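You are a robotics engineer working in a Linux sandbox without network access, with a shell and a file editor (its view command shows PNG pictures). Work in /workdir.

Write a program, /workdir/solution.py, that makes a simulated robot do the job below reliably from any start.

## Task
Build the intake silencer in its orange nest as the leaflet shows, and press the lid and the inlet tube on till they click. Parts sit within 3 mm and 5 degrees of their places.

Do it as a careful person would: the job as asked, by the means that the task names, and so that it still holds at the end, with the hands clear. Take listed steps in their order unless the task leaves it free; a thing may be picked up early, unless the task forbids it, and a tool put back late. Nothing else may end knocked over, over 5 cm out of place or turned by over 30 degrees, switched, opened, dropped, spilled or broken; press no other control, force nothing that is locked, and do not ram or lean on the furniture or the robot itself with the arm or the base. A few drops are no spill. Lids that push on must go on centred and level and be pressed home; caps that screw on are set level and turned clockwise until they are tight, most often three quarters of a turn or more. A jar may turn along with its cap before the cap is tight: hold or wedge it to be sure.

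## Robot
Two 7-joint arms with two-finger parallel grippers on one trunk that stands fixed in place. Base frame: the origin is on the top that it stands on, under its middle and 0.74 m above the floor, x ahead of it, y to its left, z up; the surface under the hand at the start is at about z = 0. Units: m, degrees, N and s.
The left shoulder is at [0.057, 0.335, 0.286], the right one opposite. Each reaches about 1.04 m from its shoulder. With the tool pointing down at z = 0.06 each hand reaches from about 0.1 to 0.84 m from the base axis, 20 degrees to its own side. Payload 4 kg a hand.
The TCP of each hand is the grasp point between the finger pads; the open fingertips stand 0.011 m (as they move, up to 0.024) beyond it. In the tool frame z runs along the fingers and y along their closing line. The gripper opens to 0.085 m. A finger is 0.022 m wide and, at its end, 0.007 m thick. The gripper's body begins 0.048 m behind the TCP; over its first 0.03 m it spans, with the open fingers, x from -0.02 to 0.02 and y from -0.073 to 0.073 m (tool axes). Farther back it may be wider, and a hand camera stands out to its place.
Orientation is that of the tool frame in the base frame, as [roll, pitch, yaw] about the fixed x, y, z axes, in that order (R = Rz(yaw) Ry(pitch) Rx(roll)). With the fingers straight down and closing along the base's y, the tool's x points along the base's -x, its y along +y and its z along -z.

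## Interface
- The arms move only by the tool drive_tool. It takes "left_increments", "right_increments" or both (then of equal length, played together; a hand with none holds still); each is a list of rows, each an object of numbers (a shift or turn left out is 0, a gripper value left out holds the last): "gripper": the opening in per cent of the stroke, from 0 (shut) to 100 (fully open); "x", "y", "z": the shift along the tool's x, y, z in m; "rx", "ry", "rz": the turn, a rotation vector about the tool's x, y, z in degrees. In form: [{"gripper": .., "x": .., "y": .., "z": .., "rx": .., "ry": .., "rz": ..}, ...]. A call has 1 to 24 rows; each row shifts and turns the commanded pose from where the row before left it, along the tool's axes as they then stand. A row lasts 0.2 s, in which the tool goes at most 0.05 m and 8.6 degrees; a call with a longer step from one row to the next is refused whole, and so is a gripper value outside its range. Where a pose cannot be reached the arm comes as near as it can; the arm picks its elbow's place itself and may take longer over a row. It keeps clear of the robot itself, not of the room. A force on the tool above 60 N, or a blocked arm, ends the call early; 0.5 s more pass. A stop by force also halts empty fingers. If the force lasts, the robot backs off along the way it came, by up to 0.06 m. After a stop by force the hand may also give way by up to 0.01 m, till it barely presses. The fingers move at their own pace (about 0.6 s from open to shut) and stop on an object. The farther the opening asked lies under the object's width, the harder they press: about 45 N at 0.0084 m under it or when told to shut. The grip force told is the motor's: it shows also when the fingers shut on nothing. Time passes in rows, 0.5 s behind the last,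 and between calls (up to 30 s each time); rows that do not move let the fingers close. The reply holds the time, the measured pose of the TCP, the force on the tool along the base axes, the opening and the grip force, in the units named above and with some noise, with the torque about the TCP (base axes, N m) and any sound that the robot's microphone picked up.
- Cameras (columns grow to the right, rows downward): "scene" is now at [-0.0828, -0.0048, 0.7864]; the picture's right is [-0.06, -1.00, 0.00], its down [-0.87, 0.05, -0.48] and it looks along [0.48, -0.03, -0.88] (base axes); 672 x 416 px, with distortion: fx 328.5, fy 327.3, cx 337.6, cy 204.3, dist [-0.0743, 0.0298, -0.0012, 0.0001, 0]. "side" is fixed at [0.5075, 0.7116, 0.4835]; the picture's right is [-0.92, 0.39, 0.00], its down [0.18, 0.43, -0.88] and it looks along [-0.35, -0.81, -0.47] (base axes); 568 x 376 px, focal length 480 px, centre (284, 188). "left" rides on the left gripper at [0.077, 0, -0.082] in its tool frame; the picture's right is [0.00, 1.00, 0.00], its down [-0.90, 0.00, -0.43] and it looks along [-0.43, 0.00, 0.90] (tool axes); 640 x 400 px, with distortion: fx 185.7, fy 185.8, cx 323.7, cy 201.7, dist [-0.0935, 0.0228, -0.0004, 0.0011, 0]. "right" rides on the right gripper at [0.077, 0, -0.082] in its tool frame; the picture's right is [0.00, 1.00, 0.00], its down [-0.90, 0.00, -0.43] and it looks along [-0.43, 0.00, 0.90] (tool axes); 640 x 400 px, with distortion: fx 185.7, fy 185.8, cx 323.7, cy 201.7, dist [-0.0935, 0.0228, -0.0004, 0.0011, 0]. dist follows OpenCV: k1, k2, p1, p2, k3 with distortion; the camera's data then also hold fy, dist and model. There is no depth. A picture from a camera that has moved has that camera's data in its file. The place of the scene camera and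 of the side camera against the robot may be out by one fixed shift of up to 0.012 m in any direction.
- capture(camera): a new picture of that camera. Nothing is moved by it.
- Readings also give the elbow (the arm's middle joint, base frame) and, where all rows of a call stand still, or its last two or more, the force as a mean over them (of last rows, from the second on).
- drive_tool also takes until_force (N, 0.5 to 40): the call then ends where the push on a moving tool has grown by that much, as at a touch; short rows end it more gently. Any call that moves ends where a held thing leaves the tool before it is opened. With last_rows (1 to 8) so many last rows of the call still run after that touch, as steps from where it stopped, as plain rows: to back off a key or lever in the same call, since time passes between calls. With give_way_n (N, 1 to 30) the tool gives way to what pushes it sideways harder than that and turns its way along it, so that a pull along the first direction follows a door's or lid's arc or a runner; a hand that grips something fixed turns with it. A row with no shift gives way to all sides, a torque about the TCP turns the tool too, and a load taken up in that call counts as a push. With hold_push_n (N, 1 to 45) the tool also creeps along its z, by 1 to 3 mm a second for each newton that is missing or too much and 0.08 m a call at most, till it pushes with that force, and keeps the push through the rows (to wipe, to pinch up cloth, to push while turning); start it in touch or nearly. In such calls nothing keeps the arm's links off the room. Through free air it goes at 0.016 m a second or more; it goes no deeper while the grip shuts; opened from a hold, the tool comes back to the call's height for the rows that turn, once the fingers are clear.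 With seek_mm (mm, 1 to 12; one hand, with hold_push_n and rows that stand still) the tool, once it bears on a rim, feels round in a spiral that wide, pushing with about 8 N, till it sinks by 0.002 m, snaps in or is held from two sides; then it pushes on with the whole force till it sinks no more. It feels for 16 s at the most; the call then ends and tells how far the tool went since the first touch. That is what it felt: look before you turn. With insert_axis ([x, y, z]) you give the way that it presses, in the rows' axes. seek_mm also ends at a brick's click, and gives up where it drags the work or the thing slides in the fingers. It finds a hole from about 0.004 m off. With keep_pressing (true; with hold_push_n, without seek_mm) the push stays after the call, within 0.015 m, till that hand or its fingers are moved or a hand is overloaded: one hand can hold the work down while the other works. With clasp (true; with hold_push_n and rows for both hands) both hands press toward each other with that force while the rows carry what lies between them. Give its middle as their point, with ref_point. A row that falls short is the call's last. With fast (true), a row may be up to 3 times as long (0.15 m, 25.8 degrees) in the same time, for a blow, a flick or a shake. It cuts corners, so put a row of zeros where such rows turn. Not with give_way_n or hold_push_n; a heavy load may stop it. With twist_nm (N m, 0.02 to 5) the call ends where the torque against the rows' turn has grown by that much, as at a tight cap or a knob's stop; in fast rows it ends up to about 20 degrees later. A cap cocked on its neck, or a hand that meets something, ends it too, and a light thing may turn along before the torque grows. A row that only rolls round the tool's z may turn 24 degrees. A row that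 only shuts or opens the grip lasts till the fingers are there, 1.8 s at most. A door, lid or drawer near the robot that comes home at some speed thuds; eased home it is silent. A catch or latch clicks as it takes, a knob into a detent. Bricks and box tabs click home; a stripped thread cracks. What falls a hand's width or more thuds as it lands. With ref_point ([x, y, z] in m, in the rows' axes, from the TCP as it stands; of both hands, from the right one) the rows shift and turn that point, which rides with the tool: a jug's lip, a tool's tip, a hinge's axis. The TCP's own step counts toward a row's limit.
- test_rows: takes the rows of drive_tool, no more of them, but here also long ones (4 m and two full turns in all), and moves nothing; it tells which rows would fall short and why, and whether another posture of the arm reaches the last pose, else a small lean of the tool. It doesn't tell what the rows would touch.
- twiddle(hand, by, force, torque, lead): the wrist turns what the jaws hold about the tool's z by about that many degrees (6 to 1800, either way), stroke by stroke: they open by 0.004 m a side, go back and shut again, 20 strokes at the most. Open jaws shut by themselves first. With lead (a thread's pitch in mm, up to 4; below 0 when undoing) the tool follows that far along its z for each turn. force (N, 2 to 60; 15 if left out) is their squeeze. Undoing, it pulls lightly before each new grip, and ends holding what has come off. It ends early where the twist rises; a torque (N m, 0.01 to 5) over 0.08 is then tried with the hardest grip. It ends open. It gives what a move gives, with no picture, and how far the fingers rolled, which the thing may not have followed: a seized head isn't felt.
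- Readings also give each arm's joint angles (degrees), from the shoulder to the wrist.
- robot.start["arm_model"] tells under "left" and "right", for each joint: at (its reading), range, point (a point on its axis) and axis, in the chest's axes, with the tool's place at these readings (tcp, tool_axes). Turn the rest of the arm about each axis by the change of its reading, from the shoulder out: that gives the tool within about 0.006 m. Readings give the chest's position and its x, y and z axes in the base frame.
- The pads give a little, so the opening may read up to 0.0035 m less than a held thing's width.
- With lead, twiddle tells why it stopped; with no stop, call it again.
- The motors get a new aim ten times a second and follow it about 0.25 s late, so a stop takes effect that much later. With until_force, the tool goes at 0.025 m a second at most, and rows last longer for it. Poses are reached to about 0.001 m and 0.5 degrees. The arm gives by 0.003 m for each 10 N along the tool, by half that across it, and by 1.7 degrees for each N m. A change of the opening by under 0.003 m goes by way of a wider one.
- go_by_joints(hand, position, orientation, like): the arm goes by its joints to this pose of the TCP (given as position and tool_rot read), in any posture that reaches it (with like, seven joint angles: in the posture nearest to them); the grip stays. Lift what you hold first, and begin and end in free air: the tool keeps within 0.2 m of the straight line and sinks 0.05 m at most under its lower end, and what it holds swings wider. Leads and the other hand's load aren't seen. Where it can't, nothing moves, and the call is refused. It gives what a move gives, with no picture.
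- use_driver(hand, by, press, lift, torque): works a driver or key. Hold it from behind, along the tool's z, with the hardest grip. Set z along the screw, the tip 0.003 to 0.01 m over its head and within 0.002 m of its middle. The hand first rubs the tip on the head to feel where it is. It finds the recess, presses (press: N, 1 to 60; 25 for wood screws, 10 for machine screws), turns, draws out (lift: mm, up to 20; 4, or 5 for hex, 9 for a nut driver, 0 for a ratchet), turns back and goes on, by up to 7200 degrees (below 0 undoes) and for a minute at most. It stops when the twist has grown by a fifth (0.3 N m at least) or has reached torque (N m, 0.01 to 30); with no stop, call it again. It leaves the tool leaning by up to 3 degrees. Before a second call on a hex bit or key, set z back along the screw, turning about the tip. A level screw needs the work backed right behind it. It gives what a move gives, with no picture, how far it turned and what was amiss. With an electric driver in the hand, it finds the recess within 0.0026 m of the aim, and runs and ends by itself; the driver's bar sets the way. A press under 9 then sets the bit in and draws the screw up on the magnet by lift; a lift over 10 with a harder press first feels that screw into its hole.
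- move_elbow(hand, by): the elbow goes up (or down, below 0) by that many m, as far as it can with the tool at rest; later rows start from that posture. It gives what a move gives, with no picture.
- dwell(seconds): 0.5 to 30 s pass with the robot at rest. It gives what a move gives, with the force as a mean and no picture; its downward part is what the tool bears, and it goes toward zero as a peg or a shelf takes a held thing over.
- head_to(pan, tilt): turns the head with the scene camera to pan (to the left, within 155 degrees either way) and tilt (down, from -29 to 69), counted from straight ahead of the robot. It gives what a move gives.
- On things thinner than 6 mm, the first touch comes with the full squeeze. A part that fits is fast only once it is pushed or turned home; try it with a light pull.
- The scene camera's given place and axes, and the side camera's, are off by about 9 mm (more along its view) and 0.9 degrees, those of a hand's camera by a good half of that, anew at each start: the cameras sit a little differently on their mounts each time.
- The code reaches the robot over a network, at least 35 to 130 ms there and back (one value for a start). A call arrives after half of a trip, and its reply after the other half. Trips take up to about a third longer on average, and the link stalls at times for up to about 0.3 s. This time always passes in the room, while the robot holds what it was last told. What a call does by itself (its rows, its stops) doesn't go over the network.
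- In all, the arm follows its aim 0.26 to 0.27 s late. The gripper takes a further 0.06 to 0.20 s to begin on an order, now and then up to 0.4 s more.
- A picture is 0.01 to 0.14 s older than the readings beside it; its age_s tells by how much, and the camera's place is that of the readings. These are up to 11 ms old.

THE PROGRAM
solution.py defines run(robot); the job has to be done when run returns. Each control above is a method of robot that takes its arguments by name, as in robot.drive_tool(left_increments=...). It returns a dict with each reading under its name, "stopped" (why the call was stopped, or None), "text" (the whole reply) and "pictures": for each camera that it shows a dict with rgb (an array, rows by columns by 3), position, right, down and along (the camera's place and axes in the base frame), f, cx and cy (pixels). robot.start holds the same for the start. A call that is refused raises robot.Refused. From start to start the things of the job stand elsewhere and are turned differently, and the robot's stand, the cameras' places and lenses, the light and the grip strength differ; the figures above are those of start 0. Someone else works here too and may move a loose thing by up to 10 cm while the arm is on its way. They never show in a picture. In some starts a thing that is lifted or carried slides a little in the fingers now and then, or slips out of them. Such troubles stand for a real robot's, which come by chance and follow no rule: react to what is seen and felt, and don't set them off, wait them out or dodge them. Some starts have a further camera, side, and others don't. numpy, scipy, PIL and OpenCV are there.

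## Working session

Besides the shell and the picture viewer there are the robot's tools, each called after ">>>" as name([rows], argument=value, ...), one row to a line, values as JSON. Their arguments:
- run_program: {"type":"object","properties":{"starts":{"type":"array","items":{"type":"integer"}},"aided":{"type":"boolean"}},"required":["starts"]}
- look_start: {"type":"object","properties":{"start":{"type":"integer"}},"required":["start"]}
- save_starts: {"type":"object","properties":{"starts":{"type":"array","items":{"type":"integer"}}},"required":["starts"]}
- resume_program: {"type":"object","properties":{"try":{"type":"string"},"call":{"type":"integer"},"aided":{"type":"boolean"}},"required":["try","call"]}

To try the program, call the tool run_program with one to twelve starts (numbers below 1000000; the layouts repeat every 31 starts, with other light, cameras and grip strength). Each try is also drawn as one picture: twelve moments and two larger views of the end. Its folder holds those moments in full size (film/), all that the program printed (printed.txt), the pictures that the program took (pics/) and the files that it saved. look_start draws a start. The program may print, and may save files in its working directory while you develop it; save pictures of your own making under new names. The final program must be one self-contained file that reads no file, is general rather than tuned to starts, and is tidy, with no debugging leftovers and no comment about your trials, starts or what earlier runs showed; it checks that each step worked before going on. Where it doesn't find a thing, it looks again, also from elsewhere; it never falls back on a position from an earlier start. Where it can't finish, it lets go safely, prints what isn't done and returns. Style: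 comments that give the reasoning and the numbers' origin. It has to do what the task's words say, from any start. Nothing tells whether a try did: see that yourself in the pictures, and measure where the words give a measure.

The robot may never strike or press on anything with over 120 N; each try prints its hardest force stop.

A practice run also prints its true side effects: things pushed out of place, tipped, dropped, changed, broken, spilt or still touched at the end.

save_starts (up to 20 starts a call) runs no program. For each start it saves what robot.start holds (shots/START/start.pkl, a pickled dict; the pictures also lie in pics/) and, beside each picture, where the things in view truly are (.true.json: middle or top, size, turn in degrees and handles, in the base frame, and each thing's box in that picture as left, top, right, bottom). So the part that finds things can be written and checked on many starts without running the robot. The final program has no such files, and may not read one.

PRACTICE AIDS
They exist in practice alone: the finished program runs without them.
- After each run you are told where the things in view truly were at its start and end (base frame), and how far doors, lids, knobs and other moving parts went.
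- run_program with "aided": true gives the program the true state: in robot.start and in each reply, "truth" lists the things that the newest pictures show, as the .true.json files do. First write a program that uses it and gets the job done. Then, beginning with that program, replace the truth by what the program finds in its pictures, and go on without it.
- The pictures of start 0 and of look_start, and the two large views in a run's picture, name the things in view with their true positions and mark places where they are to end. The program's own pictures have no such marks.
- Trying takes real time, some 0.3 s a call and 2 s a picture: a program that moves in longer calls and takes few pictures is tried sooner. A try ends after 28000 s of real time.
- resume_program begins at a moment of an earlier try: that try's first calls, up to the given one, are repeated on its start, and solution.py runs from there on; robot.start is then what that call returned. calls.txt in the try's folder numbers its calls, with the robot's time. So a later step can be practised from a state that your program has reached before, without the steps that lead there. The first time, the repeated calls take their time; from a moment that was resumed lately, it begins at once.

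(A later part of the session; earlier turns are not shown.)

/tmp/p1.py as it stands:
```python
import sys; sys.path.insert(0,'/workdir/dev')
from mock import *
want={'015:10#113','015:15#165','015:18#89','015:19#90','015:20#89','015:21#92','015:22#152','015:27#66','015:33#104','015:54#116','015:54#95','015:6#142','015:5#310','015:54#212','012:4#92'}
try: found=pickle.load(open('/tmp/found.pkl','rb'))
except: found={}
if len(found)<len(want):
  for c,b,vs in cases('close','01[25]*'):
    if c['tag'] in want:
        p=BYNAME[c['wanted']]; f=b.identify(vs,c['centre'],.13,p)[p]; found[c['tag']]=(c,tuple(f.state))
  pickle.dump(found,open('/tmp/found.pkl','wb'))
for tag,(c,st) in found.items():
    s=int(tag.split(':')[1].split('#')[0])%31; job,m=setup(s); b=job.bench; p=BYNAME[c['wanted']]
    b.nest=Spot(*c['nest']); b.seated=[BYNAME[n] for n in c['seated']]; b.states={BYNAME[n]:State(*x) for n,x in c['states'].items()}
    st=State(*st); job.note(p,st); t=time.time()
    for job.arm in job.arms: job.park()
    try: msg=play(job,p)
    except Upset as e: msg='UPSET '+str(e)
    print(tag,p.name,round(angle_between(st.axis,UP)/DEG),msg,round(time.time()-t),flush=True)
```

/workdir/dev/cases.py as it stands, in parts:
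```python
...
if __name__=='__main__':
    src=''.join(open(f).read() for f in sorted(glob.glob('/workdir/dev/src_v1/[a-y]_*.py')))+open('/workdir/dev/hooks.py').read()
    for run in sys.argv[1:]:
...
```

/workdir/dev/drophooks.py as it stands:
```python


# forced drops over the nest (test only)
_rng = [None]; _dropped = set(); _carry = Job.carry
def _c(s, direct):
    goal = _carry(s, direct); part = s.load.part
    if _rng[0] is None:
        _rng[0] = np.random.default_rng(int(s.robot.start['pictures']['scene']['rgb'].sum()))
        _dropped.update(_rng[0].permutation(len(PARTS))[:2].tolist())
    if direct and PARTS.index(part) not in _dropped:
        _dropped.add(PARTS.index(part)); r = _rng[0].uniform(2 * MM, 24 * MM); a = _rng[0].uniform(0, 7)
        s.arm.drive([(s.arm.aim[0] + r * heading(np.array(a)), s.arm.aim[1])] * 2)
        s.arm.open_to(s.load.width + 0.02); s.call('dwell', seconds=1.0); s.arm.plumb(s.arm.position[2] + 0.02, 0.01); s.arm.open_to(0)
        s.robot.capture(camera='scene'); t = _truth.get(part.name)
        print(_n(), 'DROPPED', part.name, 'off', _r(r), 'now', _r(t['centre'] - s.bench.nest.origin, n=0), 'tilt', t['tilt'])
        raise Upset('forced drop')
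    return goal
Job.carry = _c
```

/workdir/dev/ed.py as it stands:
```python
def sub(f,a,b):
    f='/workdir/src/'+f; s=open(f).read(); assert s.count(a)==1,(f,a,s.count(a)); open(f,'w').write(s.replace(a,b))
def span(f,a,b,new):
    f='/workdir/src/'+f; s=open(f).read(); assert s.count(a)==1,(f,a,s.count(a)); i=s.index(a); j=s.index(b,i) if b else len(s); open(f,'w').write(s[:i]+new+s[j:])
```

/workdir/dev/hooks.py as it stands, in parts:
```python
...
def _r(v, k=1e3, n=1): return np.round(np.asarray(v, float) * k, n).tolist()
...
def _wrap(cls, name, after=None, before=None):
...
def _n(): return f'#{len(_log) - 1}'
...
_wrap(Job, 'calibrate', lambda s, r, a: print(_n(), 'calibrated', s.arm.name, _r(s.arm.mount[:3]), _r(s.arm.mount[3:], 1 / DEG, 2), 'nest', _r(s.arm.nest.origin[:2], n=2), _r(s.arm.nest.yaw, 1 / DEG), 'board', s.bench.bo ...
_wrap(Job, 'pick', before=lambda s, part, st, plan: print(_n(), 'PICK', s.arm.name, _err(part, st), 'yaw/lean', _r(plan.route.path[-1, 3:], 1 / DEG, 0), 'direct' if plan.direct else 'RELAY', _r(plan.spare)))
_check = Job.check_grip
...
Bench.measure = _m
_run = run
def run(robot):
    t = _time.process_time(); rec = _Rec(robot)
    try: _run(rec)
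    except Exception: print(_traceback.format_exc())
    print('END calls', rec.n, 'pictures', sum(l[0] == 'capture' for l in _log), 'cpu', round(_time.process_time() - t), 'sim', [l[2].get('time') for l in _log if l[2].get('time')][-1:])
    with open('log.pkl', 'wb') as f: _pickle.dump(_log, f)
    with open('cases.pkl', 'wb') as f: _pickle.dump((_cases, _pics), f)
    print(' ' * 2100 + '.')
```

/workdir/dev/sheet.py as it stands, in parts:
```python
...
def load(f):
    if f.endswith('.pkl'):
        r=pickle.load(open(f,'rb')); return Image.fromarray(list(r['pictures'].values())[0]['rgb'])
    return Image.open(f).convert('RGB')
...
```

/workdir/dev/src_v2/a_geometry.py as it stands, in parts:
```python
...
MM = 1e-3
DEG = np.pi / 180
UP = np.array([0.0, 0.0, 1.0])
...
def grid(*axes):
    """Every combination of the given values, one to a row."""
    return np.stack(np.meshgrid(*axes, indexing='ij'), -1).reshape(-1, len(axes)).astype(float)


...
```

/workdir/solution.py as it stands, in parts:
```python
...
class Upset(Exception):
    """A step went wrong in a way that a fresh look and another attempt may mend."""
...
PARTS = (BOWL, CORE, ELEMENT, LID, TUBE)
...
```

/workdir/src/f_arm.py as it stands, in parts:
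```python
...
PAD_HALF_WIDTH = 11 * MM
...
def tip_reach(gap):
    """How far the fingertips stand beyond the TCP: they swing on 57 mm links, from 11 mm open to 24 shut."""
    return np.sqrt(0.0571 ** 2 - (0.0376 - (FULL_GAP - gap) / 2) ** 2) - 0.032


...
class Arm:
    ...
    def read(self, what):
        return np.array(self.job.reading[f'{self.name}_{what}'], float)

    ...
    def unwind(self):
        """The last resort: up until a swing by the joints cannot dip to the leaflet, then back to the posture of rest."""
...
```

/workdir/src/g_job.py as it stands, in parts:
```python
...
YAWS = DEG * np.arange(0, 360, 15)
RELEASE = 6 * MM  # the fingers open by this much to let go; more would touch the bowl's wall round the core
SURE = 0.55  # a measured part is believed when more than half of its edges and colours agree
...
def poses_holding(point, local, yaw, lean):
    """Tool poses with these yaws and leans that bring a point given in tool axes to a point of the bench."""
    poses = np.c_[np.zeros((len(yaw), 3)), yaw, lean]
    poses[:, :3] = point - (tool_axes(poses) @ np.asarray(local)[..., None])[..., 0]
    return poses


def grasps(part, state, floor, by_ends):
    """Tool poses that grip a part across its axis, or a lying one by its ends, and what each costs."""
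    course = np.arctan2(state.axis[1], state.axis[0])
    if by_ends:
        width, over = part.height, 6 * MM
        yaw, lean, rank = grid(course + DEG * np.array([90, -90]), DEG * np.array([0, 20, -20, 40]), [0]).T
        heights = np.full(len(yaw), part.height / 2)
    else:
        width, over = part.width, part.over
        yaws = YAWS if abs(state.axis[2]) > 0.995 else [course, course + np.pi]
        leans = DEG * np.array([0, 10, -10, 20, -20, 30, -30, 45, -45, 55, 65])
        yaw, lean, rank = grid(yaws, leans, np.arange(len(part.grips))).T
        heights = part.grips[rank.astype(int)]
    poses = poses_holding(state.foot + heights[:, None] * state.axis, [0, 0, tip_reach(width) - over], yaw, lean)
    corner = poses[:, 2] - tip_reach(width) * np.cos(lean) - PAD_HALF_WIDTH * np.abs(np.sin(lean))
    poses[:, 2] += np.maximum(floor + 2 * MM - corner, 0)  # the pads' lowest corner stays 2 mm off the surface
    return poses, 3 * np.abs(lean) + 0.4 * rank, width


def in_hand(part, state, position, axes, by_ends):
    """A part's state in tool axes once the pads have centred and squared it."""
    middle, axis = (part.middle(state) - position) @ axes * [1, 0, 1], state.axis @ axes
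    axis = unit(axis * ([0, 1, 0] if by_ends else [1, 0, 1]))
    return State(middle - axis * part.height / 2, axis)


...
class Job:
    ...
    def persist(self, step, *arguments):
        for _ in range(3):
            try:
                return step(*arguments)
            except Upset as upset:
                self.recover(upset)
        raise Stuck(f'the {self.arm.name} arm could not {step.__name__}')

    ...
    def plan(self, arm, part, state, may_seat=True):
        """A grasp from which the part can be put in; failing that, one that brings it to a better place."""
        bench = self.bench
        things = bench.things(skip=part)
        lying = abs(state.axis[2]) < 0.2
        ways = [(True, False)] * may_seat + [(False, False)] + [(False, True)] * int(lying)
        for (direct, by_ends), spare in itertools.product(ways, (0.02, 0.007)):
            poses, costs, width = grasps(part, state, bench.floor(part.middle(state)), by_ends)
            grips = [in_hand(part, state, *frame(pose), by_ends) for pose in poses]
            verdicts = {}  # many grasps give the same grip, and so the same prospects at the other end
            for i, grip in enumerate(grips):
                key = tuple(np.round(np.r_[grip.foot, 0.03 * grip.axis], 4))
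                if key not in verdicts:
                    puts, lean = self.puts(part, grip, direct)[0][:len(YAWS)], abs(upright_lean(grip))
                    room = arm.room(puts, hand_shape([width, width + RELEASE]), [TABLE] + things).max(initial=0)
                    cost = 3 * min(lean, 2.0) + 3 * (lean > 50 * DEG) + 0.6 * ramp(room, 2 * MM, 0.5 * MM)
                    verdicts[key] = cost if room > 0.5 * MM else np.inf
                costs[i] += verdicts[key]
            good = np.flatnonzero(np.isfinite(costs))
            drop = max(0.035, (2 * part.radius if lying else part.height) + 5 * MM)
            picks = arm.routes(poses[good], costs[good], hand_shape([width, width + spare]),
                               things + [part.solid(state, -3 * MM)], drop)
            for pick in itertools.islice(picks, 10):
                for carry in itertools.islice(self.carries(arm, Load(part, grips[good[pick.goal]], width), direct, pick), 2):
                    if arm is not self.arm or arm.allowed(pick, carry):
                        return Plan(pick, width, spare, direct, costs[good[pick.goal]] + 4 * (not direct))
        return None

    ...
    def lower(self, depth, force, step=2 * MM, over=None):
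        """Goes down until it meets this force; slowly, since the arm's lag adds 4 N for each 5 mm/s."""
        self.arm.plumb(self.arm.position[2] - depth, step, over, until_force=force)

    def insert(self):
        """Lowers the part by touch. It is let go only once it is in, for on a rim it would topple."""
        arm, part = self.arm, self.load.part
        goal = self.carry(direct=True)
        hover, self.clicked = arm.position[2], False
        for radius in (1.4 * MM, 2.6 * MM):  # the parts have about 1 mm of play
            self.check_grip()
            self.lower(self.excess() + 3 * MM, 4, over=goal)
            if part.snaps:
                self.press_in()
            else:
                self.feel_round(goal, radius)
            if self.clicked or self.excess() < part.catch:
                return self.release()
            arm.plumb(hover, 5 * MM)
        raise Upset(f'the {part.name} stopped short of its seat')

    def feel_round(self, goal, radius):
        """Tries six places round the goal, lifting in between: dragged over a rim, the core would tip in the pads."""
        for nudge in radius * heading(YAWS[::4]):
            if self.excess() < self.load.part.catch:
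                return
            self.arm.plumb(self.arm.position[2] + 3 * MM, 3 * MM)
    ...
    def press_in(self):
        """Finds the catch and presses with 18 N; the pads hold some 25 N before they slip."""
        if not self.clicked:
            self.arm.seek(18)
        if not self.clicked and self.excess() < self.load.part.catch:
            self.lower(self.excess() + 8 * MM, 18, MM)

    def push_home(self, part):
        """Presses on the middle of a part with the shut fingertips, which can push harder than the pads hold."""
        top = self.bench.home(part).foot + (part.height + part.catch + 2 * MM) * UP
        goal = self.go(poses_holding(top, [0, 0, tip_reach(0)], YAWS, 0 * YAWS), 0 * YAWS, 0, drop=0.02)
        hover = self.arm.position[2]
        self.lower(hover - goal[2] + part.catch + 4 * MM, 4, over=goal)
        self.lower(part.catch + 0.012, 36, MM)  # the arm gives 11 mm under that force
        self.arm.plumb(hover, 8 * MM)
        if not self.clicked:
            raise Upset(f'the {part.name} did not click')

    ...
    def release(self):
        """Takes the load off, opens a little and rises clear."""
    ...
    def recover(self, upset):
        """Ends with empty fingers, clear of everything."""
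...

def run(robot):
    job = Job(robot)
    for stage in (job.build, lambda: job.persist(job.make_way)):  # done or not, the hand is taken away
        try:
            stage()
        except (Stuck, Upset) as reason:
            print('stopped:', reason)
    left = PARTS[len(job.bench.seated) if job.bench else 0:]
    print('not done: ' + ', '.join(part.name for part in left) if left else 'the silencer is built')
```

```bash
cd /workdir; cat > /tmp/e5.py <<'E'
exec(open('/workdir/dev/ed.py').read())
span('g_job.py','def grasps(','def in_hand(','''def grasps(part, state, floor, by_ends):
    """Tool poses that grip a part across its axis, or a lying one by its ends, and what each costs."""
    course = np.arctan2(state.axis[1], state.axis[0])
    width, over, heights = part.width, part.over, part.grips
    leans = DEG * np.array([0, 10, -10, 20, -20, 30, -30, 45, -45, 55, 65])
    if by_ends:
        width, over, heights = part.height, 6 * MM, np.array([part.height / 2])
        choices = course + DEG * np.array([90, -90]), DEG * np.array([0, 20, -20, 40]), [0]
    elif abs(state.axis[2]) > 0.995:
        choices = YAWS, leans, [0]
    else:  # the fingers close square to the tilt; down in the bowl there may be room for a shallow grip only
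        choices = [course, course + np.pi], leans, [0, 3 * MM]
    yaw, lean, shy, rank = grid(*choices, np.arange(len(heights))).T
    points = state.foot + heights[rank.astype(int), None] * state.axis + shy[:, None] * UP
    poses = poses_holding(points, [0, 0, tip_reach(width) - over], yaw, lean)
    corner = poses[:, 2] - tip_reach(width) * np.cos(lean) - PAD_HALF_WIDTH * np.abs(np.sin(lean))
    poses[:, 2] += np.maximum(floor + 2 * MM - corner, 0)  # the pads' lowest corner stays 2 mm off the surface
    return poses, 3 * np.abs(lean) + 0.4 * rank + 3 * (shy > 0), width


''')
sub('g_job.py','itertools.product(ways, (0.02, 0.007))','itertools.product(ways, SPARES)')
sub('g_job.py','''RELEASE = 6 * MM''','''SPARES = 20 * MM, 7 * MM, 4 * MM  # how much wider than a part the fingers come down, as far as there is room
RELEASE = 6 * MM''')
sub('g_job.py','''        self.lower(part.catch + 0.012, 36, MM)  # the arm gives 11 mm under that force''','''        if not self.clicked:
            self.lower(part.catch + 0.016, 36, MM)  # the arm gives 11 mm under that force''')
E
python3 /tmp/e5.py; OMP_NUM_THREADS=1 python3 /tmp/p1.py; cd dev; export OMP_NUM_THREADS=1; (python3 mock.py $(seq 0 15) > /tmp/m0 2>&1 & python3 mock.py $(seq 16 30) > /tmp/m1 2>&1; wait); cat /tmp/m0 /tmp/m1 | cut -c1-200 | sed 's/\[\[[^]]*\], \[[^]]*\]\]//'
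```

```text
012:4#92 core 8 core:r0  2
015:10#113 core 20 core:r0  2
015:15#165 lid 21 lid:r10  2
015:18#89 core 21 core:r0  2
015:19#90 core 41 core:r0  2
015:20#89 core 41 core:r0  2
015:21#92 core 41 core:r0  2
015:22#152 element 18 element:r0  2
015:27#66 bowl 1 bowl:r0  3
015:33#104 core 89 core:r0Rn core:l45  16
015:5#310 lid 177 lid:r-10R lid:r-45  27
015:54#95 bowl 11 bowl:r-10  2
015:54#116 bowl 1 bowl:r0  4
015:54#212 core 90 core:r0R core:r45  8
015:6#142 element 23 element:r-10  3
0  [150, 60, -30, 150]  [-150, -60, 30, -150] bowl:r0 core:r0 element:r0 lid:l0 tube:l0  74 730 16
1 bowl:r0 core:r0 element:r0 lid:l0 tube:l0  73 747 14
2 bowl:l20 core:l0 element:l0 lid:l10 tube:l0  73 726 15
3 bowl:r0 core:r0 element:r10 lid:r0 tube:r0  71 733 18
4 bowl:l0 core:l0 element:l0 lid:l0 tube:l0  73 753 16
5 bowl:r-10 core:r0 element:l0 lid:l0 tube:l0  73 761 15
6 bowl:r0 core:r0 element:r20 lid:r0 tube:r-10  71 722 15
7 bowl:r0 core:r10 element:r20 lid:r10 tube:r0  71 666 14
8  [150, 60, -30, 150]  [-150, -60, 30, -150] bowl:r-10 core:r10 element:r0 lid:r0 tube:r0  75 807 16
9 bowl:r0 core:r0 element:r0 lid:l0 tube:l0  72 733 17
10 bowl:r0 core:l0 element:l0 lid:l10 tube:l0  74 756 19
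11 bowl:r0 core:r0 element:r0 lid:l0 tube:l0  72 733 16
12 bowl:r0 core:r0 element:r0 lid:r0 tube:r0  70 712 16
13 bowl:r0 core:r0 element:r0 lid:r0 tube:r0  72 698 12
14 bowl:l0 core:l10 element:l0 lid:l0 tube:l0  73 730 15
15 bowl:l0 core:l0 element:l-10 lid:l0 tube:r0  74 748 15
16  [165, 75, -15, 165]  [-150, -60, 30, -150] bowl:r0 core:r0 element:r0 lid:r0 tube:r0  72 695 15
17 bowl:r0 core:r0 element:l0 lid:l0 tube:l0  73 783 15
18 bowl:r0 core:r0 element:r0 lid:r0 tube:r0  72 692 12
19 bowl:l0 core:l0 element:r0 lid:r0 tube:r0  74 768 15
20 bowl:r0 core:r0 element:r0 lid:r0 tube:l0  73 748 15
21 bowl:r0 core:r0 element:r0 lid:r0 tube:r10  72 734 20
22 bowl:r0 core:r0 element:l0 lid:l0 tube:l20  74 755 16
23 bowl:l0 core:l45n element:l0 lid:r0 tube:r0  75 760 16
24  [150, 60, -30, 150]  [-150, -60, 30, -150] core:r0R bowl:l0 core:l0 element:l0 lid:l0 tube:l-10  81 819 17
25 core:r0R bowl:r0 core:r0 element:l0 lid:l0 tube:l0  81 788 17
26 bowl:r10 core:r0 element:r0 lid:r0 tube:r0  72 705 17
27 bowl:l0 core:l0 element:r0 lid:r0 tube:r0  74 783 19
28 bowl:l0 core:l0 element:l0 lid:r0 tube:l-10  78 852 17
29 bowl:l-10 core:l0 element:l0 lid:l0 tube:l0  72 755 12
30 bowl:r0 core:r0 element:l0 lid:l0 tube:l0  71 736 14
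```

```bash
cd /workdir; cat > /tmp/e6.py <<'E'
exec(open('/workdir/dev/ed.py').read())
span('g_job.py','def run(robot):',None,'''def run(robot):
    job = Job(robot)
    for stage in (job.build, job.withdraw):
        try:
            stage()
        except Exception as reason:  # whatever ends the work, nothing stays in the fingers or under the hand
            print('stopped:', repr(reason))
    left = PARTS[len(job.bench.seated) if job.bench else 0:]
    print('not done: ' + ', '.join(part.name for part in left) if left else 'the silencer is built')
''')
sub('g_job.py','''        self.release()


def run(''','''        self.release()

    def withdraw(self):
        if self.load:
            self.recover(Upset(f'the {self.load.part.name} is still held'))
        self.persist(self.make_way)


def run(''')
E
python3 /tmp/e6.py; python3 - <<'E'
f='/workdir/dev/hooks.py'; s=open(f).read()
s=s.replace("_run = run\n","""_build = Job.build
def _b(s):
    try: _build(s)
    except (Stuck, Upset): raise
    except Exception: print('CRASH', _traceback.format_exc()); raise
Job.build = _b
_run = run
""")
s=s.replace("_wrap(Job, 'pick',","_wrap(Job, 'sort_ends', lambda s, r, st: print(_n(), 'ends', 'kept' if r.axis @ st.axis > 0 else 'FLIPPED'))\n_wrap(Job, 'pick',")
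s=s.replace("print(' ' * 2100 + '.')","print('\\n' * 2100 + '.')")
open(f,'w').write(s)
f='/workdir/dev/drophooks.py'; s=open(f).read()
s=s.replace("        raise Upset('forced drop')","        if len(_dropped) == 3: s.load = None; s.arm.unwind(); print(_n(), 'UNWOUND', _r(s.arm.position), _r(s.arm.joints - s.arm.rest, 1 / DEG, 0)); s.last_seen[part] = s.bench.nest.origin + 0.015 * UP\n        raise Upset('forced drop')")
open(f,'w').write(s)
E
dev/build.sh; cat dev/drophooks.py >> solution.py
```

```text
1793 solution.py
```

>>> run_program(starts=[33,54,5,6,10,15,19,21,27], aided=true)

```text
start 33: the program ran to its end; ended at 800 s after 398 calls; force stops 0; side effects: none; picture: runs/016_start33/film.png
truly, at the start (base frame, m): silencer bowl middle [0.832, 0.107, 0.013], turned -77.0 degrees; slotted core middle [0.661, 0.003, 0.018], turned -25.0 degrees; pleated element middle [0.577, -0.072, 0.016], turned -74.0 degrees; silencer lid middle [0.718, -0.008, 0.019], turned 90.0 degrees; inlet tube middle [0.334, 0.092, 0.023], turned -149.0 degrees; leaflet middle [0.597, -0.274, 0.133], turned -177.0 degrees; white peg board middle [0.36, -0.02, 0.009], turned -180.0 degrees
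truly, at the end (base frame, m): silencer bowl middle [0.549, 0.03, 0.023], turned -78.0 degrees; slotted core middle [0.55, 0.03, 0.032], turned 166.0 degrees; pleated element middle [0.55, 0.03, 0.03], turned 170.0 degrees; silencer lid middle [0.592, 0.184, 0.028], turned -17.0 degrees; inlet tube middle [0.334, 0.092, 0.023], turned -149.0 degrees; leaflet middle [0.597, -0.274, 0.133], turned -177.0 degrees; white peg board middle [0.36, -0.02, 0.009], turned -180.0 degrees
 [-0.3, -0.9, 0.0] t0 s0.73
#382 identify lid [230.0, 29.0, 20.0] | tube at [335.0, 92.0, 23.0] tilt 0 err [1.1, -0.5, 0.0] t0 s0.70
#389 identify lid [273.0, -131.0, 20.0] | lid at [342.0, -42.0, 40.0] tilt 90 err [-249.7, -226.0, 12.0] t90 s0.31
#396 identify lid [827.0, -131.0, 20.0] | 
stopped: Stuck('the lid was not found')
not done: lid, tube
END calls 398 pictures 101 cpu 356 sim [799.7]












































































































































































































































































































































































































































































































































































































































































































































































































































































































































































































































































































































































































































































































































































































































































































































































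







































































































































































































































































































































































































































































































































































































.

start 54: the program ran to its end; ended at 655 s after 329 calls; force stops 0; side effects: none; picture: runs/016_start54/film.png
truly, at the start (base frame, m): silencer bowl middle [0.328, 0.218, 0.013], turned -180.0 degrees; slotted core middle [0.397, -0.101, 0.008], turned 121.0 degrees; pleated element middle [0.185, 0.011, 0.016], turned -92.0 degrees; silencer lid middle [0.162, 0.227, 0.019], turned 114.0 degrees; inlet tube middle [0.424, 0.051, 0.023], turned -31.0 degrees; white peg board middle [0.345, -0.119, 0.009], turned -59.0 degrees; leaflet middle [0.616, 0.156, 0.133], turned -96.0 degrees
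truly, at the end (base frame, m): silencer bowl middle [0.32, 0.05, 0.023], turned -171.0 degrees; slotted core middle [0.32, 0.05, 0.032], turned -60.0 degrees; pleated element middle [0.32, 0.05, 0.03], turned -100.0 degrees; silencer lid middle [0.32, 0.05, 0.047], turned 62.0 degrees; inlet tube middle [0.32, 0.05, 0.078], turned -129.0 degrees; leaflet middle [0.616, 0.156, 0.133], turned -96.0 degrees; white peg board middle [0.345, -0.119, 0.009], turned -59.0 degrees
('until_force', 4) [340.5, 50.0, 95.8] excess 0.0 F [0.9, -0.9, 3.4] gap 12.9  heard: snap
#327 confirm flat tube at [321.0, 50.0, 78.0] tilt 0 err [1.1, -0.2, 0.0] t0 off home [0.2, -0.3, 0.0] s0.86
#327 confirm free tube at [321.0, 50.0, 78.0] tilt 0 err [1.1, -0.2, -0.1] t0 off home [0.2, -0.3, -0.1] s0.86
the tube is seated
the silencer is built
END calls 329 pictures 76 cpu 184 sim [655.2]

















































































































































































































































































































































































































































































































































































































































































































































































































































































































































































































































































































































































































































































































































































































































































































































































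


































































































































































































































































































































































































































































































































































































.

start 5: the program ran to its end; ended at 574 s after 305 calls; force stops 0; side effects: none; picture: runs/016_start5/film.png
truly, at the start (base frame, m): silencer bowl middle [0.219, 0.356, 0.013], turned -160.0 degrees; slotted core middle [0.458, -0.144, 0.018], turned -56.0 degrees; pleated element middle [0.329, 0.26, 0.016], turned 85.0 degrees; silencer lid middle [0.193, -0.041, 0.019], turned 30.0 degrees; inlet tube middle [0.227, 0.041, 0.023], turned 10.0 degrees; leaflet middle [0.6, 0.019, 0.133], turned -85.0 degrees; white peg board middle [0.37, -0.09, 0.009], turned -90.0 degrees
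truly, at the end (base frame, m): silencer bowl middle [0.32, 0.1, 0.023], turned 95.0 degrees; slotted core middle [0.32, 0.099, 0.032], turned -14.0 degrees; pleated element middle [0.32, 0.099, 0.03], turned 136.0 degrees; silencer lid middle [0.32, 0.1, 0.047], turned 17.0 degrees; inlet tube middle [0.32, 0.1, 0.078], turned 59.0 degrees; white peg board middle [0.37, -0.09, 0.009], turned -90.0 degrees
until_force', 4) [338.1, 94.7, 95.5] excess 1.8 F [0.6, 0.0, 0.4] gap 12.8 touch heard: snap
#303 confirm flat tube at [320.0, 100.0, 78.0] tilt 0 err [0.0, 0.0, 0.0] t0 off home [0.6, 0.5, 0.0] s0.72
#303 confirm free tube at [320.0, 100.0, 78.0] tilt 0 err [0.0, 0.0, -0.0] t0 off home [0.6, 0.5, -0.0] s0.73
the tube is seated
the silencer is built
END calls 305 pictures 67 cpu 137 sim [574.2]





















































































































































































































































































































































































































































































































































































































































































































































































































































































































































































































































































































































































































































































































































































































































































































































































































































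






























































































































































































































































































































































































































































































































.

start 6: the program ran to its end; ended at 544 s after 286 calls; force stops 0; side effects: none; picture: runs/016_start6/film.png
truly, at the start (base frame, m): silencer bowl middle [0.19, 0.173, 0.013], turned 114.0 degrees; slotted core middle [0.144, 0.018, 0.018], turned -48.0 degrees; pleated element middle [0.251, 0.301, 0.016], turned -65.0 degrees; silencer lid middle [0.378, 0.149, 0.019], turned -163.0 degrees; inlet tube middle [0.127, -0.05, 0.023], turned -79.0 degrees; blue elements bin middle [0.58, 0.67, 0.045], turned -88.0 degrees; leaflet middle [0.597, 0.069, 0.133], turned -88.0 degrees; white peg board middle [0.32, -0.14, 0.009], turned -90.0 degrees
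truly, at the end (base frame, m): silencer bowl middle [0.269, 0.05, 0.023], turned 132.0 degrees; slotted core middle [0.269, 0.049, 0.032], turned -34.0 degrees; silencer lid middle [0.269, 0.05, 0.047], turned 166.0 degrees; inlet tube middle [0.269, 0.05, 0.078], turned -27.0 degrees; white peg board middle [0.32, -0.14, 0.009], turned -90.0 degrees
force', 4) [255.5, 36.3, 93.9] excess 0.0 F [0.4, 0.7, 0.4] gap 13.1 touch heard: snap
#284 confirm flat tube at [269.0, 50.0, 78.0] tilt 0 err [-0.3, -0.2, 0.0] t0 off home [-0.5, -0.3, 0.0] s0.84
#284 confirm free tube at [269.0, 50.0, 78.0] tilt 0 err [-0.3, -0.3, -0.1] t0 off home [-0.6, -0.4, -0.1] s0.85
the tube is seated
the silencer is built
END calls 286 pictures 63 cpu 120 sim [543.6]













































































































































































































































































































































































































































































































































































































































































































































































































































































































































































































































































































































































































































































































































































































































































































































































































































































































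






































































































































































































































































































































































































































































.

start 10: the program ran to its end; ended at 552 s after 294 calls; force stops 0; side effects: none; picture: runs/016_start10/film.png
truly, at the start (base frame, m): silencer bowl middle [0.42, -0.007, 0.013], turned -29.0 degrees; slotted core middle [0.162, -0.14, 0.018], turned -14.0 degrees; pleated element middle [0.204, -0.034, 0.016], turned -14.0 degrees; silencer lid middle [0.287, -0.234, 0.019], turned 81.0 degrees; inlet tube middle [0.409, -0.178, 0.023], turned -11.0 degrees; leaflet middle [0.594, -0.195, 0.133], turned -96.0 degrees; white peg board middle [0.37, -0.29, 0.009], turned -90.0 degrees
truly, at the end (base frame, m): silencer bowl middle [0.32, -0.1, 0.023], turned -25.0 degrees; slotted core middle [0.32, -0.1, 0.032], turned -21.0 degrees; pleated element middle [0.319, -0.1, 0.03], turned 26.0 degrees; silencer lid middle [0.32, -0.1, 0.047], turned 96.0 degrees; inlet tube middle [0.32, -0.1, 0.078], turned -27.0 degrees; white peg board middle [0.37, -0.29, 0.009], turned -90.0 degrees; leaflet middle [0.594, -0.195, 0.133], turned -96.0 degrees; blue elements bin middle [0.63, 0.52, 0.045], turned -88.0 degrees
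rce', 4) [320.0, -100.2, 99.5] excess 0.6 F [-0.5, -0.3, 0.3] gap 13.3 touch heard: snap
#292 confirm flat tube at [320.0, -99.0, 78.0] tilt 0 err [-0.2, 0.5, 0.0] t0 off home [-0.1, 0.0, 0.0] s0.88
#292 confirm free tube at [320.0, -100.0, 78.0] tilt 0 err [-0.2, 0.4, 0.3] t0 off home [-0.1, -0.1, 0.3] s0.88
the tube is seated
the silencer is built
END calls 294 pictures 60 cpu 132 sim [551.6]


















































































































































































































































































































































































































































































































































































































































































































































































































































































































































































































































































































































































































































































































































































































































































































































































































































































































































































































































































































































































































































































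

































































































.

start 15: the program ran to its end; ended at 596 s after 328 calls; force stops 0; side effects: none; picture: runs/016_start15/film.png
truly, at the start (base frame, m): silencer bowl middle [0.368, 0.307, 0.013], turned -21.0 degrees; slotted core middle [0.41, 0.114, 0.018], turned -29.0 degrees; pleated element middle [0.273, 0.25, 0.016], turned -90.0 degrees; silencer lid middle [0.191, -0.123, 0.019], turned 176.0 degrees; inlet tube middle [0.108, 0.156, 0.023], turned 60.0 degrees; white peg board middle [0.32, -0.09, 0.009], turned -90.0 degrees; leaflet middle [0.579, 0.186, 0.133], turned -91.0 degrees; blue elements bin middle [0.58, 0.72, 0.045], turned -88.0 degrees
truly, at the end (base frame, m): silencer bowl middle [0.271, 0.1, 0.023], turned -16.0 degrees; slotted core middle [0.271, 0.101, 0.032], turned -23.0 degrees; pleated element middle [0.271, 0.1, 0.03], turned -12.0 degrees; silencer lid middle [0.271, 0.1, 0.047], turned -167.0 degrees; inlet tube middle [0.271, 0.1, 0.078], turned 119.0 degrees; leaflet middle [0.579, 0.186, 0.133], turned -91.0 degrees; white peg board middle [0.32, -0.09, 0.009], turned -90.0 degrees
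 F [-0.1, -0.3, 1.2] gap 13.3  it sank and bears again, or is held from two sides heard: snap
#326 confirm flat tube at [271.0, 101.0, 78.0] tilt 0 err [0.1, 0.9, 0.0] t0 off home [0.8, 0.5, 0.0] s0.90
#326 confirm free tube at [271.0, 101.0, 79.0] tilt 1 err [-0.1, 1.0, 0.5] t0 off home [0.6, 0.7, 0.5] s0.91
the tube is seated
the silencer is built
END calls 328 pictures 73 cpu 142 sim [596.2]


















































































































































































































































































































































































































































































































































































































































































































































































































































































































































































































































































































































































































































































































































































































































































































































































































































































































































































































































































































































































































































































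

































































































.

start 19: the program ran to its end; ended at 716 s after 335 calls; force stops 0; side effects: none; picture: runs/016_start19/film.png
truly, at the start (base frame, m): silencer bowl middle [0.381, 0.316, 0.013], turned -113.0 degrees; slotted core middle [0.202, -0.032, 0.018], turned -14.0 degrees; pleated element middle [0.231, 0.187, 0.016], turned 139.0 degrees; silencer lid middle [0.446, 0.103, 0.019], turned -20.0 degrees; inlet tube middle [0.486, -0.158, 0.023], turned -58.0 degrees; white peg board middle [0.37, -0.14, 0.009], turned -90.0 degrees; leaflet middle [0.626, 0.12, 0.133], turned -88.0 degrees; blue elements bin middle [0.63, 0.67, 0.045], turned -88.0 degrees
truly, at the end (base frame, m): silencer bowl middle [0.32, 0.049, 0.023], turned -104.0 degrees; slotted core middle [0.319, 0.05, 0.032], turned -84.0 degrees; pleated element middle [0.32, 0.049, 0.03], turned 149.0 degrees; silencer lid middle [0.32, 0.049, 0.047], turned -14.0 degrees; inlet tube middle [0.32, 0.049, 0.078], turned -30.0 degrees; white peg board middle [0.37, -0.14, 0.009], turned -90.0 degrees; leaflet middle [0.626, 0.12, 0.133], turned -88.0 degrees
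_force', 4) [338.0, 44.8, 93.6] excess 0.7 F [0.3, -0.3, 0.2] gap 13.3 touch heard: snap
#333 confirm flat tube at [320.0, 49.0, 78.0] tilt 0 err [-0.1, 0.4, 0.0] t0 off home [-0.3, -0.6, 0.0] s0.84
#333 confirm free tube at [320.0, 50.0, 77.0] tilt 0 err [-0.2, 0.6, -0.8] t0 off home [-0.4, -0.4, -0.8] s0.84
the tube is seated
the silencer is built
END calls 335 pictures 76 cpu 259 sim [715.8]


















































































































































































































































































































































































































































































































































































































































































































































































































































































































































































































































































































































































































































































































































































































































































































































































































































































































































































































































































































































































































































































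

































































































.

start 21: the program ran to its end; ended at 713 s after 331 calls; force stops 0; side effects: none; picture: runs/016_start21/film.png
truly, at the start (base frame, m): silencer bowl middle [0.24, 0.029, 0.013], turned 168.0 degrees; slotted core middle [0.256, -0.122, 0.018], turned 58.0 degrees; pleated element middle [0.286, 0.173, 0.016], turned 11.0 degrees; silencer lid middle [0.17, 0.124, 0.019], turned -139.0 degrees; inlet tube middle [0.304, -0.414, 0.023], turned -145.0 degrees; white peg board middle [0.37, -0.24, 0.009], turned -90.0 degrees; leaflet middle [0.622, -0.049, 0.133], turned -93.0 degrees
truly, at the end (base frame, m): silencer bowl middle [0.321, -0.05, 0.023], turned 174.0 degrees; slotted core middle [0.321, -0.05, 0.032], turned 9.0 degrees; pleated element middle [0.321, -0.051, 0.03], turned 16.0 degrees; silencer lid middle [0.321, -0.05, 0.047], turned 146.0 degrees; inlet tube middle [0.321, -0.05, 0.078], turned -123.0 degrees; white peg board middle [0.37, -0.24, 0.009], turned -90.0 degrees
F [-0.1, 1.3, 0.0] gap 13.3  it sank and bears again, or is held from two sides heard: snap
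#329 confirm flat tube at [321.0, -50.0, 78.0] tilt 0 err [-0.1, -0.2, 0.0] t0 off home [0.5, 0.1, 0.0] s0.88
#329 confirm free tube at [321.0, -50.0, 79.0] tilt 0 err [-0.1, 0.1, 0.7] t0 off home [0.4, 0.4, 0.7] s0.89
the tube is seated
the silencer is built
END calls 331 pictures 73 cpu 219 sim [712.5]














































































































































































































































































































































































































































































































































































































































































































































































































































































































































































































































































































































































































































































































































































































































































































































































































































































































































































































































































































































































































































































































































































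





.

start 27: the program ran to its end; ended at 850 s after 464 calls; force stops 0; side effects: none; picture: runs/016_start27/film.png
truly, at the start (base frame, m): silencer bowl middle [0.319, 0.378, 0.013], turned -129.0 degrees; slotted core middle [0.386, -0.06, 0.018], turned 177.0 degrees; pleated element middle [0.238, 0.145, 0.016], turned -162.0 degrees; silencer lid middle [0.45, 0.077, 0.019], turned 31.0 degrees; inlet tube middle [0.458, -0.082, 0.023], turned -16.0 degrees; leaflet middle [0.611, 0.09, 0.133], turned -90.0 degrees; white peg board middle [0.37, -0.14, 0.009], turned -90.0 degrees
truly, at the end (base frame, m): silencer bowl middle [0.32, 0.05, 0.023], turned -134.0 degrees; slotted core middle [0.32, 0.051, 0.032], turned 177.0 degrees; pleated element middle [0.32, 0.051, 0.03], turned -177.0 degrees; silencer lid middle [0.317, 0.204, 0.028], turned -30.0 degrees; inlet tube middle [0.458, -0.082, 0.023], turned -16.0 degrees; white peg board middle [0.37, -0.14, 0.009], turned -90.0 degrees
0, -109.0, 20.0] | 
#445 identify lid [161.0, -226.0, 20.0] | lid at [83.0, -313.0, 28.0] tilt 90 err [-233.6, -517.5, 0.0] t90 s0.25
#452 identify lid [321.0, -269.0, 20.0] | 
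#461 identify lid [481.0, -226.0, 20.0] | lid at [392.0, -167.0, 40.0] tilt 90 err [75.2, -371.1, 12.0] t90 s0.32
stopped: Stuck('the lid was not found')
not done: lid, tube
END calls 464 pictures 110 cpu 249 sim [849.9]




















































































































































































































































































































































































































































































































































































































































































































































































































































































































































































































































































































































































































































































































































































































































































































































































































































































































































































































































































































































































































































































































































































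.
```

```bash
cd /workdir; ls; ls src dev; wc -l src/*; cat dev/build.sh; cat dev/hooks.py
```

```text
dev
pics
runs
shots
solution.py
src
start0
dev:
base.py
bench.pkl
bench2_0.pkl
bench2_1.pkl
build.sh
cal0.py
cal1.py
cal5.pkl
cases
cases.py
col.py
data.py
drophooks.py
ed.py
geo.py
hooks.py
kin.py
lib.py
mock.py
prof.py
ringfit.py
rz.py
sheet.py
src_v1
src_v2
t_bench.py
t_close.py
t_grip.py
t_head.py
t_hov.py
t_odd.py
t_score.py
testhooks.py
truthhooks.py

src:
a_geometry.py
b_view.py
c_bench.py
d_parts.py
e_world.py
f_arm.py
g_job.py
  124 src/a_geometry.py
  144 src/b_view.py
  159 src/c_bench.py
  181 src/d_parts.py
  243 src/e_world.py
  291 src/f_arm.py
  560 src/g_job.py
 1702 total
#!/bin/bash
cd /workdir; cat src/[a-y]_*.py > solution.py
[ "$1" = final ] || cat dev/hooks.py >> solution.py
python3 -m py_compile solution.py && wc -l solution.py; rm -rf __pycache__


# ================================================================== development hooks (not in the final file)
import pickle as _pickle, time as _time, traceback as _traceback, sys as _sys
_SHORT = {'silencer bowl': 'bowl', 'slotted core': 'core', 'pleated element': 'element', 'silencer lid': 'lid', 'inlet tube': 'tube', 'leaflet': 'leaflet', 'white peg board': 'peg', 'blue elements bin': 'bin'}
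_truth, _log, _cases, _pics, _J = {}, [], [], {}, [None]
def _r(v, k=1e3, n=1): return np.round(np.asarray(v, float) * k, n).tolist()
class _Rec:
    def __init__(s, robot):
        s._robot = robot; s.start = robot.start; s.Refused = robot.Refused; s.n = 0; s._keep('start', {}, robot.start)
    def _keep(s, name, args, r):
        for k, p in (r.get('pictures') or {}).items():
            if name == 'capture' or k == 'scene': _pics[len(_log)] = p
        _log.append((name, args, {k: v for k, v in r.items() if k != 'pictures'}))
        for t in r.get('truth') or []: _truth[_SHORT.get(t['name'], t['name'])] = t
    def __getattr__(s, name):
        def f(**k):
            r = getattr(s._robot, name)(**k); s.n += 1; s._keep(name, k, r)
            extra = [l for l in r['text'].split('\n') if l.startswith('heard')]
            if name == 'drive_tool':
                h = 'left' if 'left_increments' in k else 'right'; opt = {a: b for a, b in k.items() if not a.endswith(('increments', 'axis'))}
                if extra or r['stopped'] or 'hold_push_n' in opt or norm(np.array(r[h + '_force'])) > 4:
                    j = _J[0]; x = ''
                    if j.load:
                        old = j.reading; j.reading = r; x = f'excess {j.excess() / MM:.1f}'; j.reading = old
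                    why = (r['stopped'] or ''); why = 'touch' if 'as much as was asked' in why else why.split(':', 1)[-1].split(';')[0][:90]
                    print(f'   #{s.n} t{r["time"]}', *opt.items(), _r(r[h + '_position']), x, 'F', r[h + '_force'], 'gap', _r(r[h + '_finger_gap']), why, *extra)
            if name == 'test_rows' and 'fall short' in r['text']: print(f'   #{s.n} test:', r['text'][:100].replace('\n', ' '))
            return r
        return f
def _err(part, st):
    t = _truth.get(part.name)
    tilt = angle_between(st.axis, UP) / DEG
    return f"{part.name} at {_r(part.middle(st), n=0)} tilt {tilt:.0f}" + (f" err {_r(part.middle(st) - t['centre'])} t{t['tilt']}" if t else '')
def _wrap(cls, name, after=None, before=None):
    old = getattr(cls, name)
    @functools.wraps(old)
    def f(s, *a, **k):
        if before: before(s, *a, **k)
        r = old(s, *a, **k)
        if after: after(s, r, *a, **k)
        return r
    setattr(cls, name, f)
def _n(): return f'#{len(_log) - 1}'
_wrap(Job, '__init__', lambda s, r, *a: _J.__setitem__(0, s))
_wrap(View, '__init__', lambda s, r, d: setattr(s, 'index', next(i for i, p in _pics.items() if p is d)))
def _snap(kind, views, **k):
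    b = _J[0].bench
    _cases.append(dict(kind=kind, n=len(_log) - 1, views=[dict(index=v.index, position=v.position, axes=v.axes, usable=np.packbits(v.usable > 0.5)) for v in views],
        nest=tuple(b.nest), leaflet=tuple(b.leaflet), mat=b.mat, board=b.board and tuple(b.board), seated=[p.name for p in b.seated],
        states={p.name: tuple(s) for p, s in b.states.items()}, truth=dict(_truth), **k))
def _finds(s, r, views, centre, reach, wanted=None):
    print(_n(), 'identify', wanted and wanted.name, _r(centre, n=0), '|', '; '.join(f'{_err(p, f.state)} s{f.score:.2f}' for p, f in r.items() if f.score > 0.4 or p is wanted))
_wrap(Bench, 'identify', _finds, lambda s, views, centre, reach, wanted=None: _snap('close', views, centre=centre, reach=reach, wanted=wanted and wanted.name))
_wrap(Bench, 'glimpse', lambda s, r, v: print(_n(), 'head', '; '.join(f'{_err(p, f.state)} s{f.score:.2f}' for p, f in apart(r).items())), lambda s, v: _snap('head', [v]))
_wrap(Job, 'calibrate', lambda s, r, a: print(_n(), 'calibrated', s.arm.name, _r(s.arm.mount[:3]), _r(s.arm.mount[3:], 1 / DEG, 2), 'nest', _r(s.arm.nest.origin[:2], n=2), _r(s.arm.nest.yaw, 1 / DEG), 'board', s.bench.board and _r(s.bench.board.origin[:2])))
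_wrap(Job, 'sort_ends', lambda s, r, st: print(_n(), 'ends', 'kept' if r.axis @ st.axis > 0 else 'FLIPPED'))
_wrap(Job, 'pick', before=lambda s, part, st, plan: print(_n(), 'PICK', s.arm.name, _err(part, st), 'yaw/lean', _r(plan.route.path[-1, 3:], 1 / DEG, 0), 'direct' if plan.direct else 'RELAY', _r(plan.spare)))
_check = Job.check_grip
def _grip(s):
    part, g, w = s.load; h = s.arm; st = s.held_state(); _check(s); t = _truth.get(part.name); v = _lastview[0]
    _snap('grip', [v], part=part.name, state=tuple(st), tcp=h.position, axes_=h.axes, gap=h.gap, where='insert'); _cases[-1]['axes'] = h.axes
    print(_n(), 'grip', part.name, 'gap', _r(h.gap), 'slide', _r((s.load.grip.foot - g.foot) @ g.axis), *(('true', _r(t['centre'] - part.middle(st)), t['tilt']) if t else ()))
Job.check_grip = _grip
_lastview = [None]
_wrap(Arm, 'picture', lambda s, r: _lastview.__setitem__(0, r))
_measure = Bench.measure
def _m(b, part, views, state, free=SLIDING):
    f = _measure(b, part, views, state, free); who = _sys._getframe(1).f_code.co_name
    if who == 'pick':
        _snap('hover', views, part=part.name, state=tuple(state)); print(_n(), 'hover', f's{f.score:.2f}', _r(part.middle(f.state) - part.middle(state)))
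    if who == 'confirm':
        if free is FREE: _snap('confirm', views, part=part.name, state=tuple(state))
        print(_n(), 'confirm', 'free' if free is FREE else 'flat', _err(part, f.state), 'off home', _r(part.middle(f.state) - part.middle(b.home(part))), f's{f.score:.2f}')
    return f
Bench.measure = _m
_build = Job.build
def _b(s):
    try: _build(s)
    except (Stuck, Upset): raise
    except Exception: print('CRASH', _traceback.format_exc()); raise
Job.build = _b
_run = run
def run(robot):
    t = _time.process_time(); rec = _Rec(robot)
    try: _run(rec)
    except Exception: print(_traceback.format_exc())
    print('END calls', rec.n, 'pictures', sum(l[0] == 'capture' for l in _log), 'cpu', round(_time.process_time() - t), 'sim', [l[2].get('time') for l in _log if l[2].get('time')][-1:])
    with open('log.pkl', 'wb') as f: _pickle.dump(_log, f)
    with open('cases.pkl', 'wb') as f: _pickle.dump((_cases, _pics), f)
    print('\n' * 2100 + '.')
```

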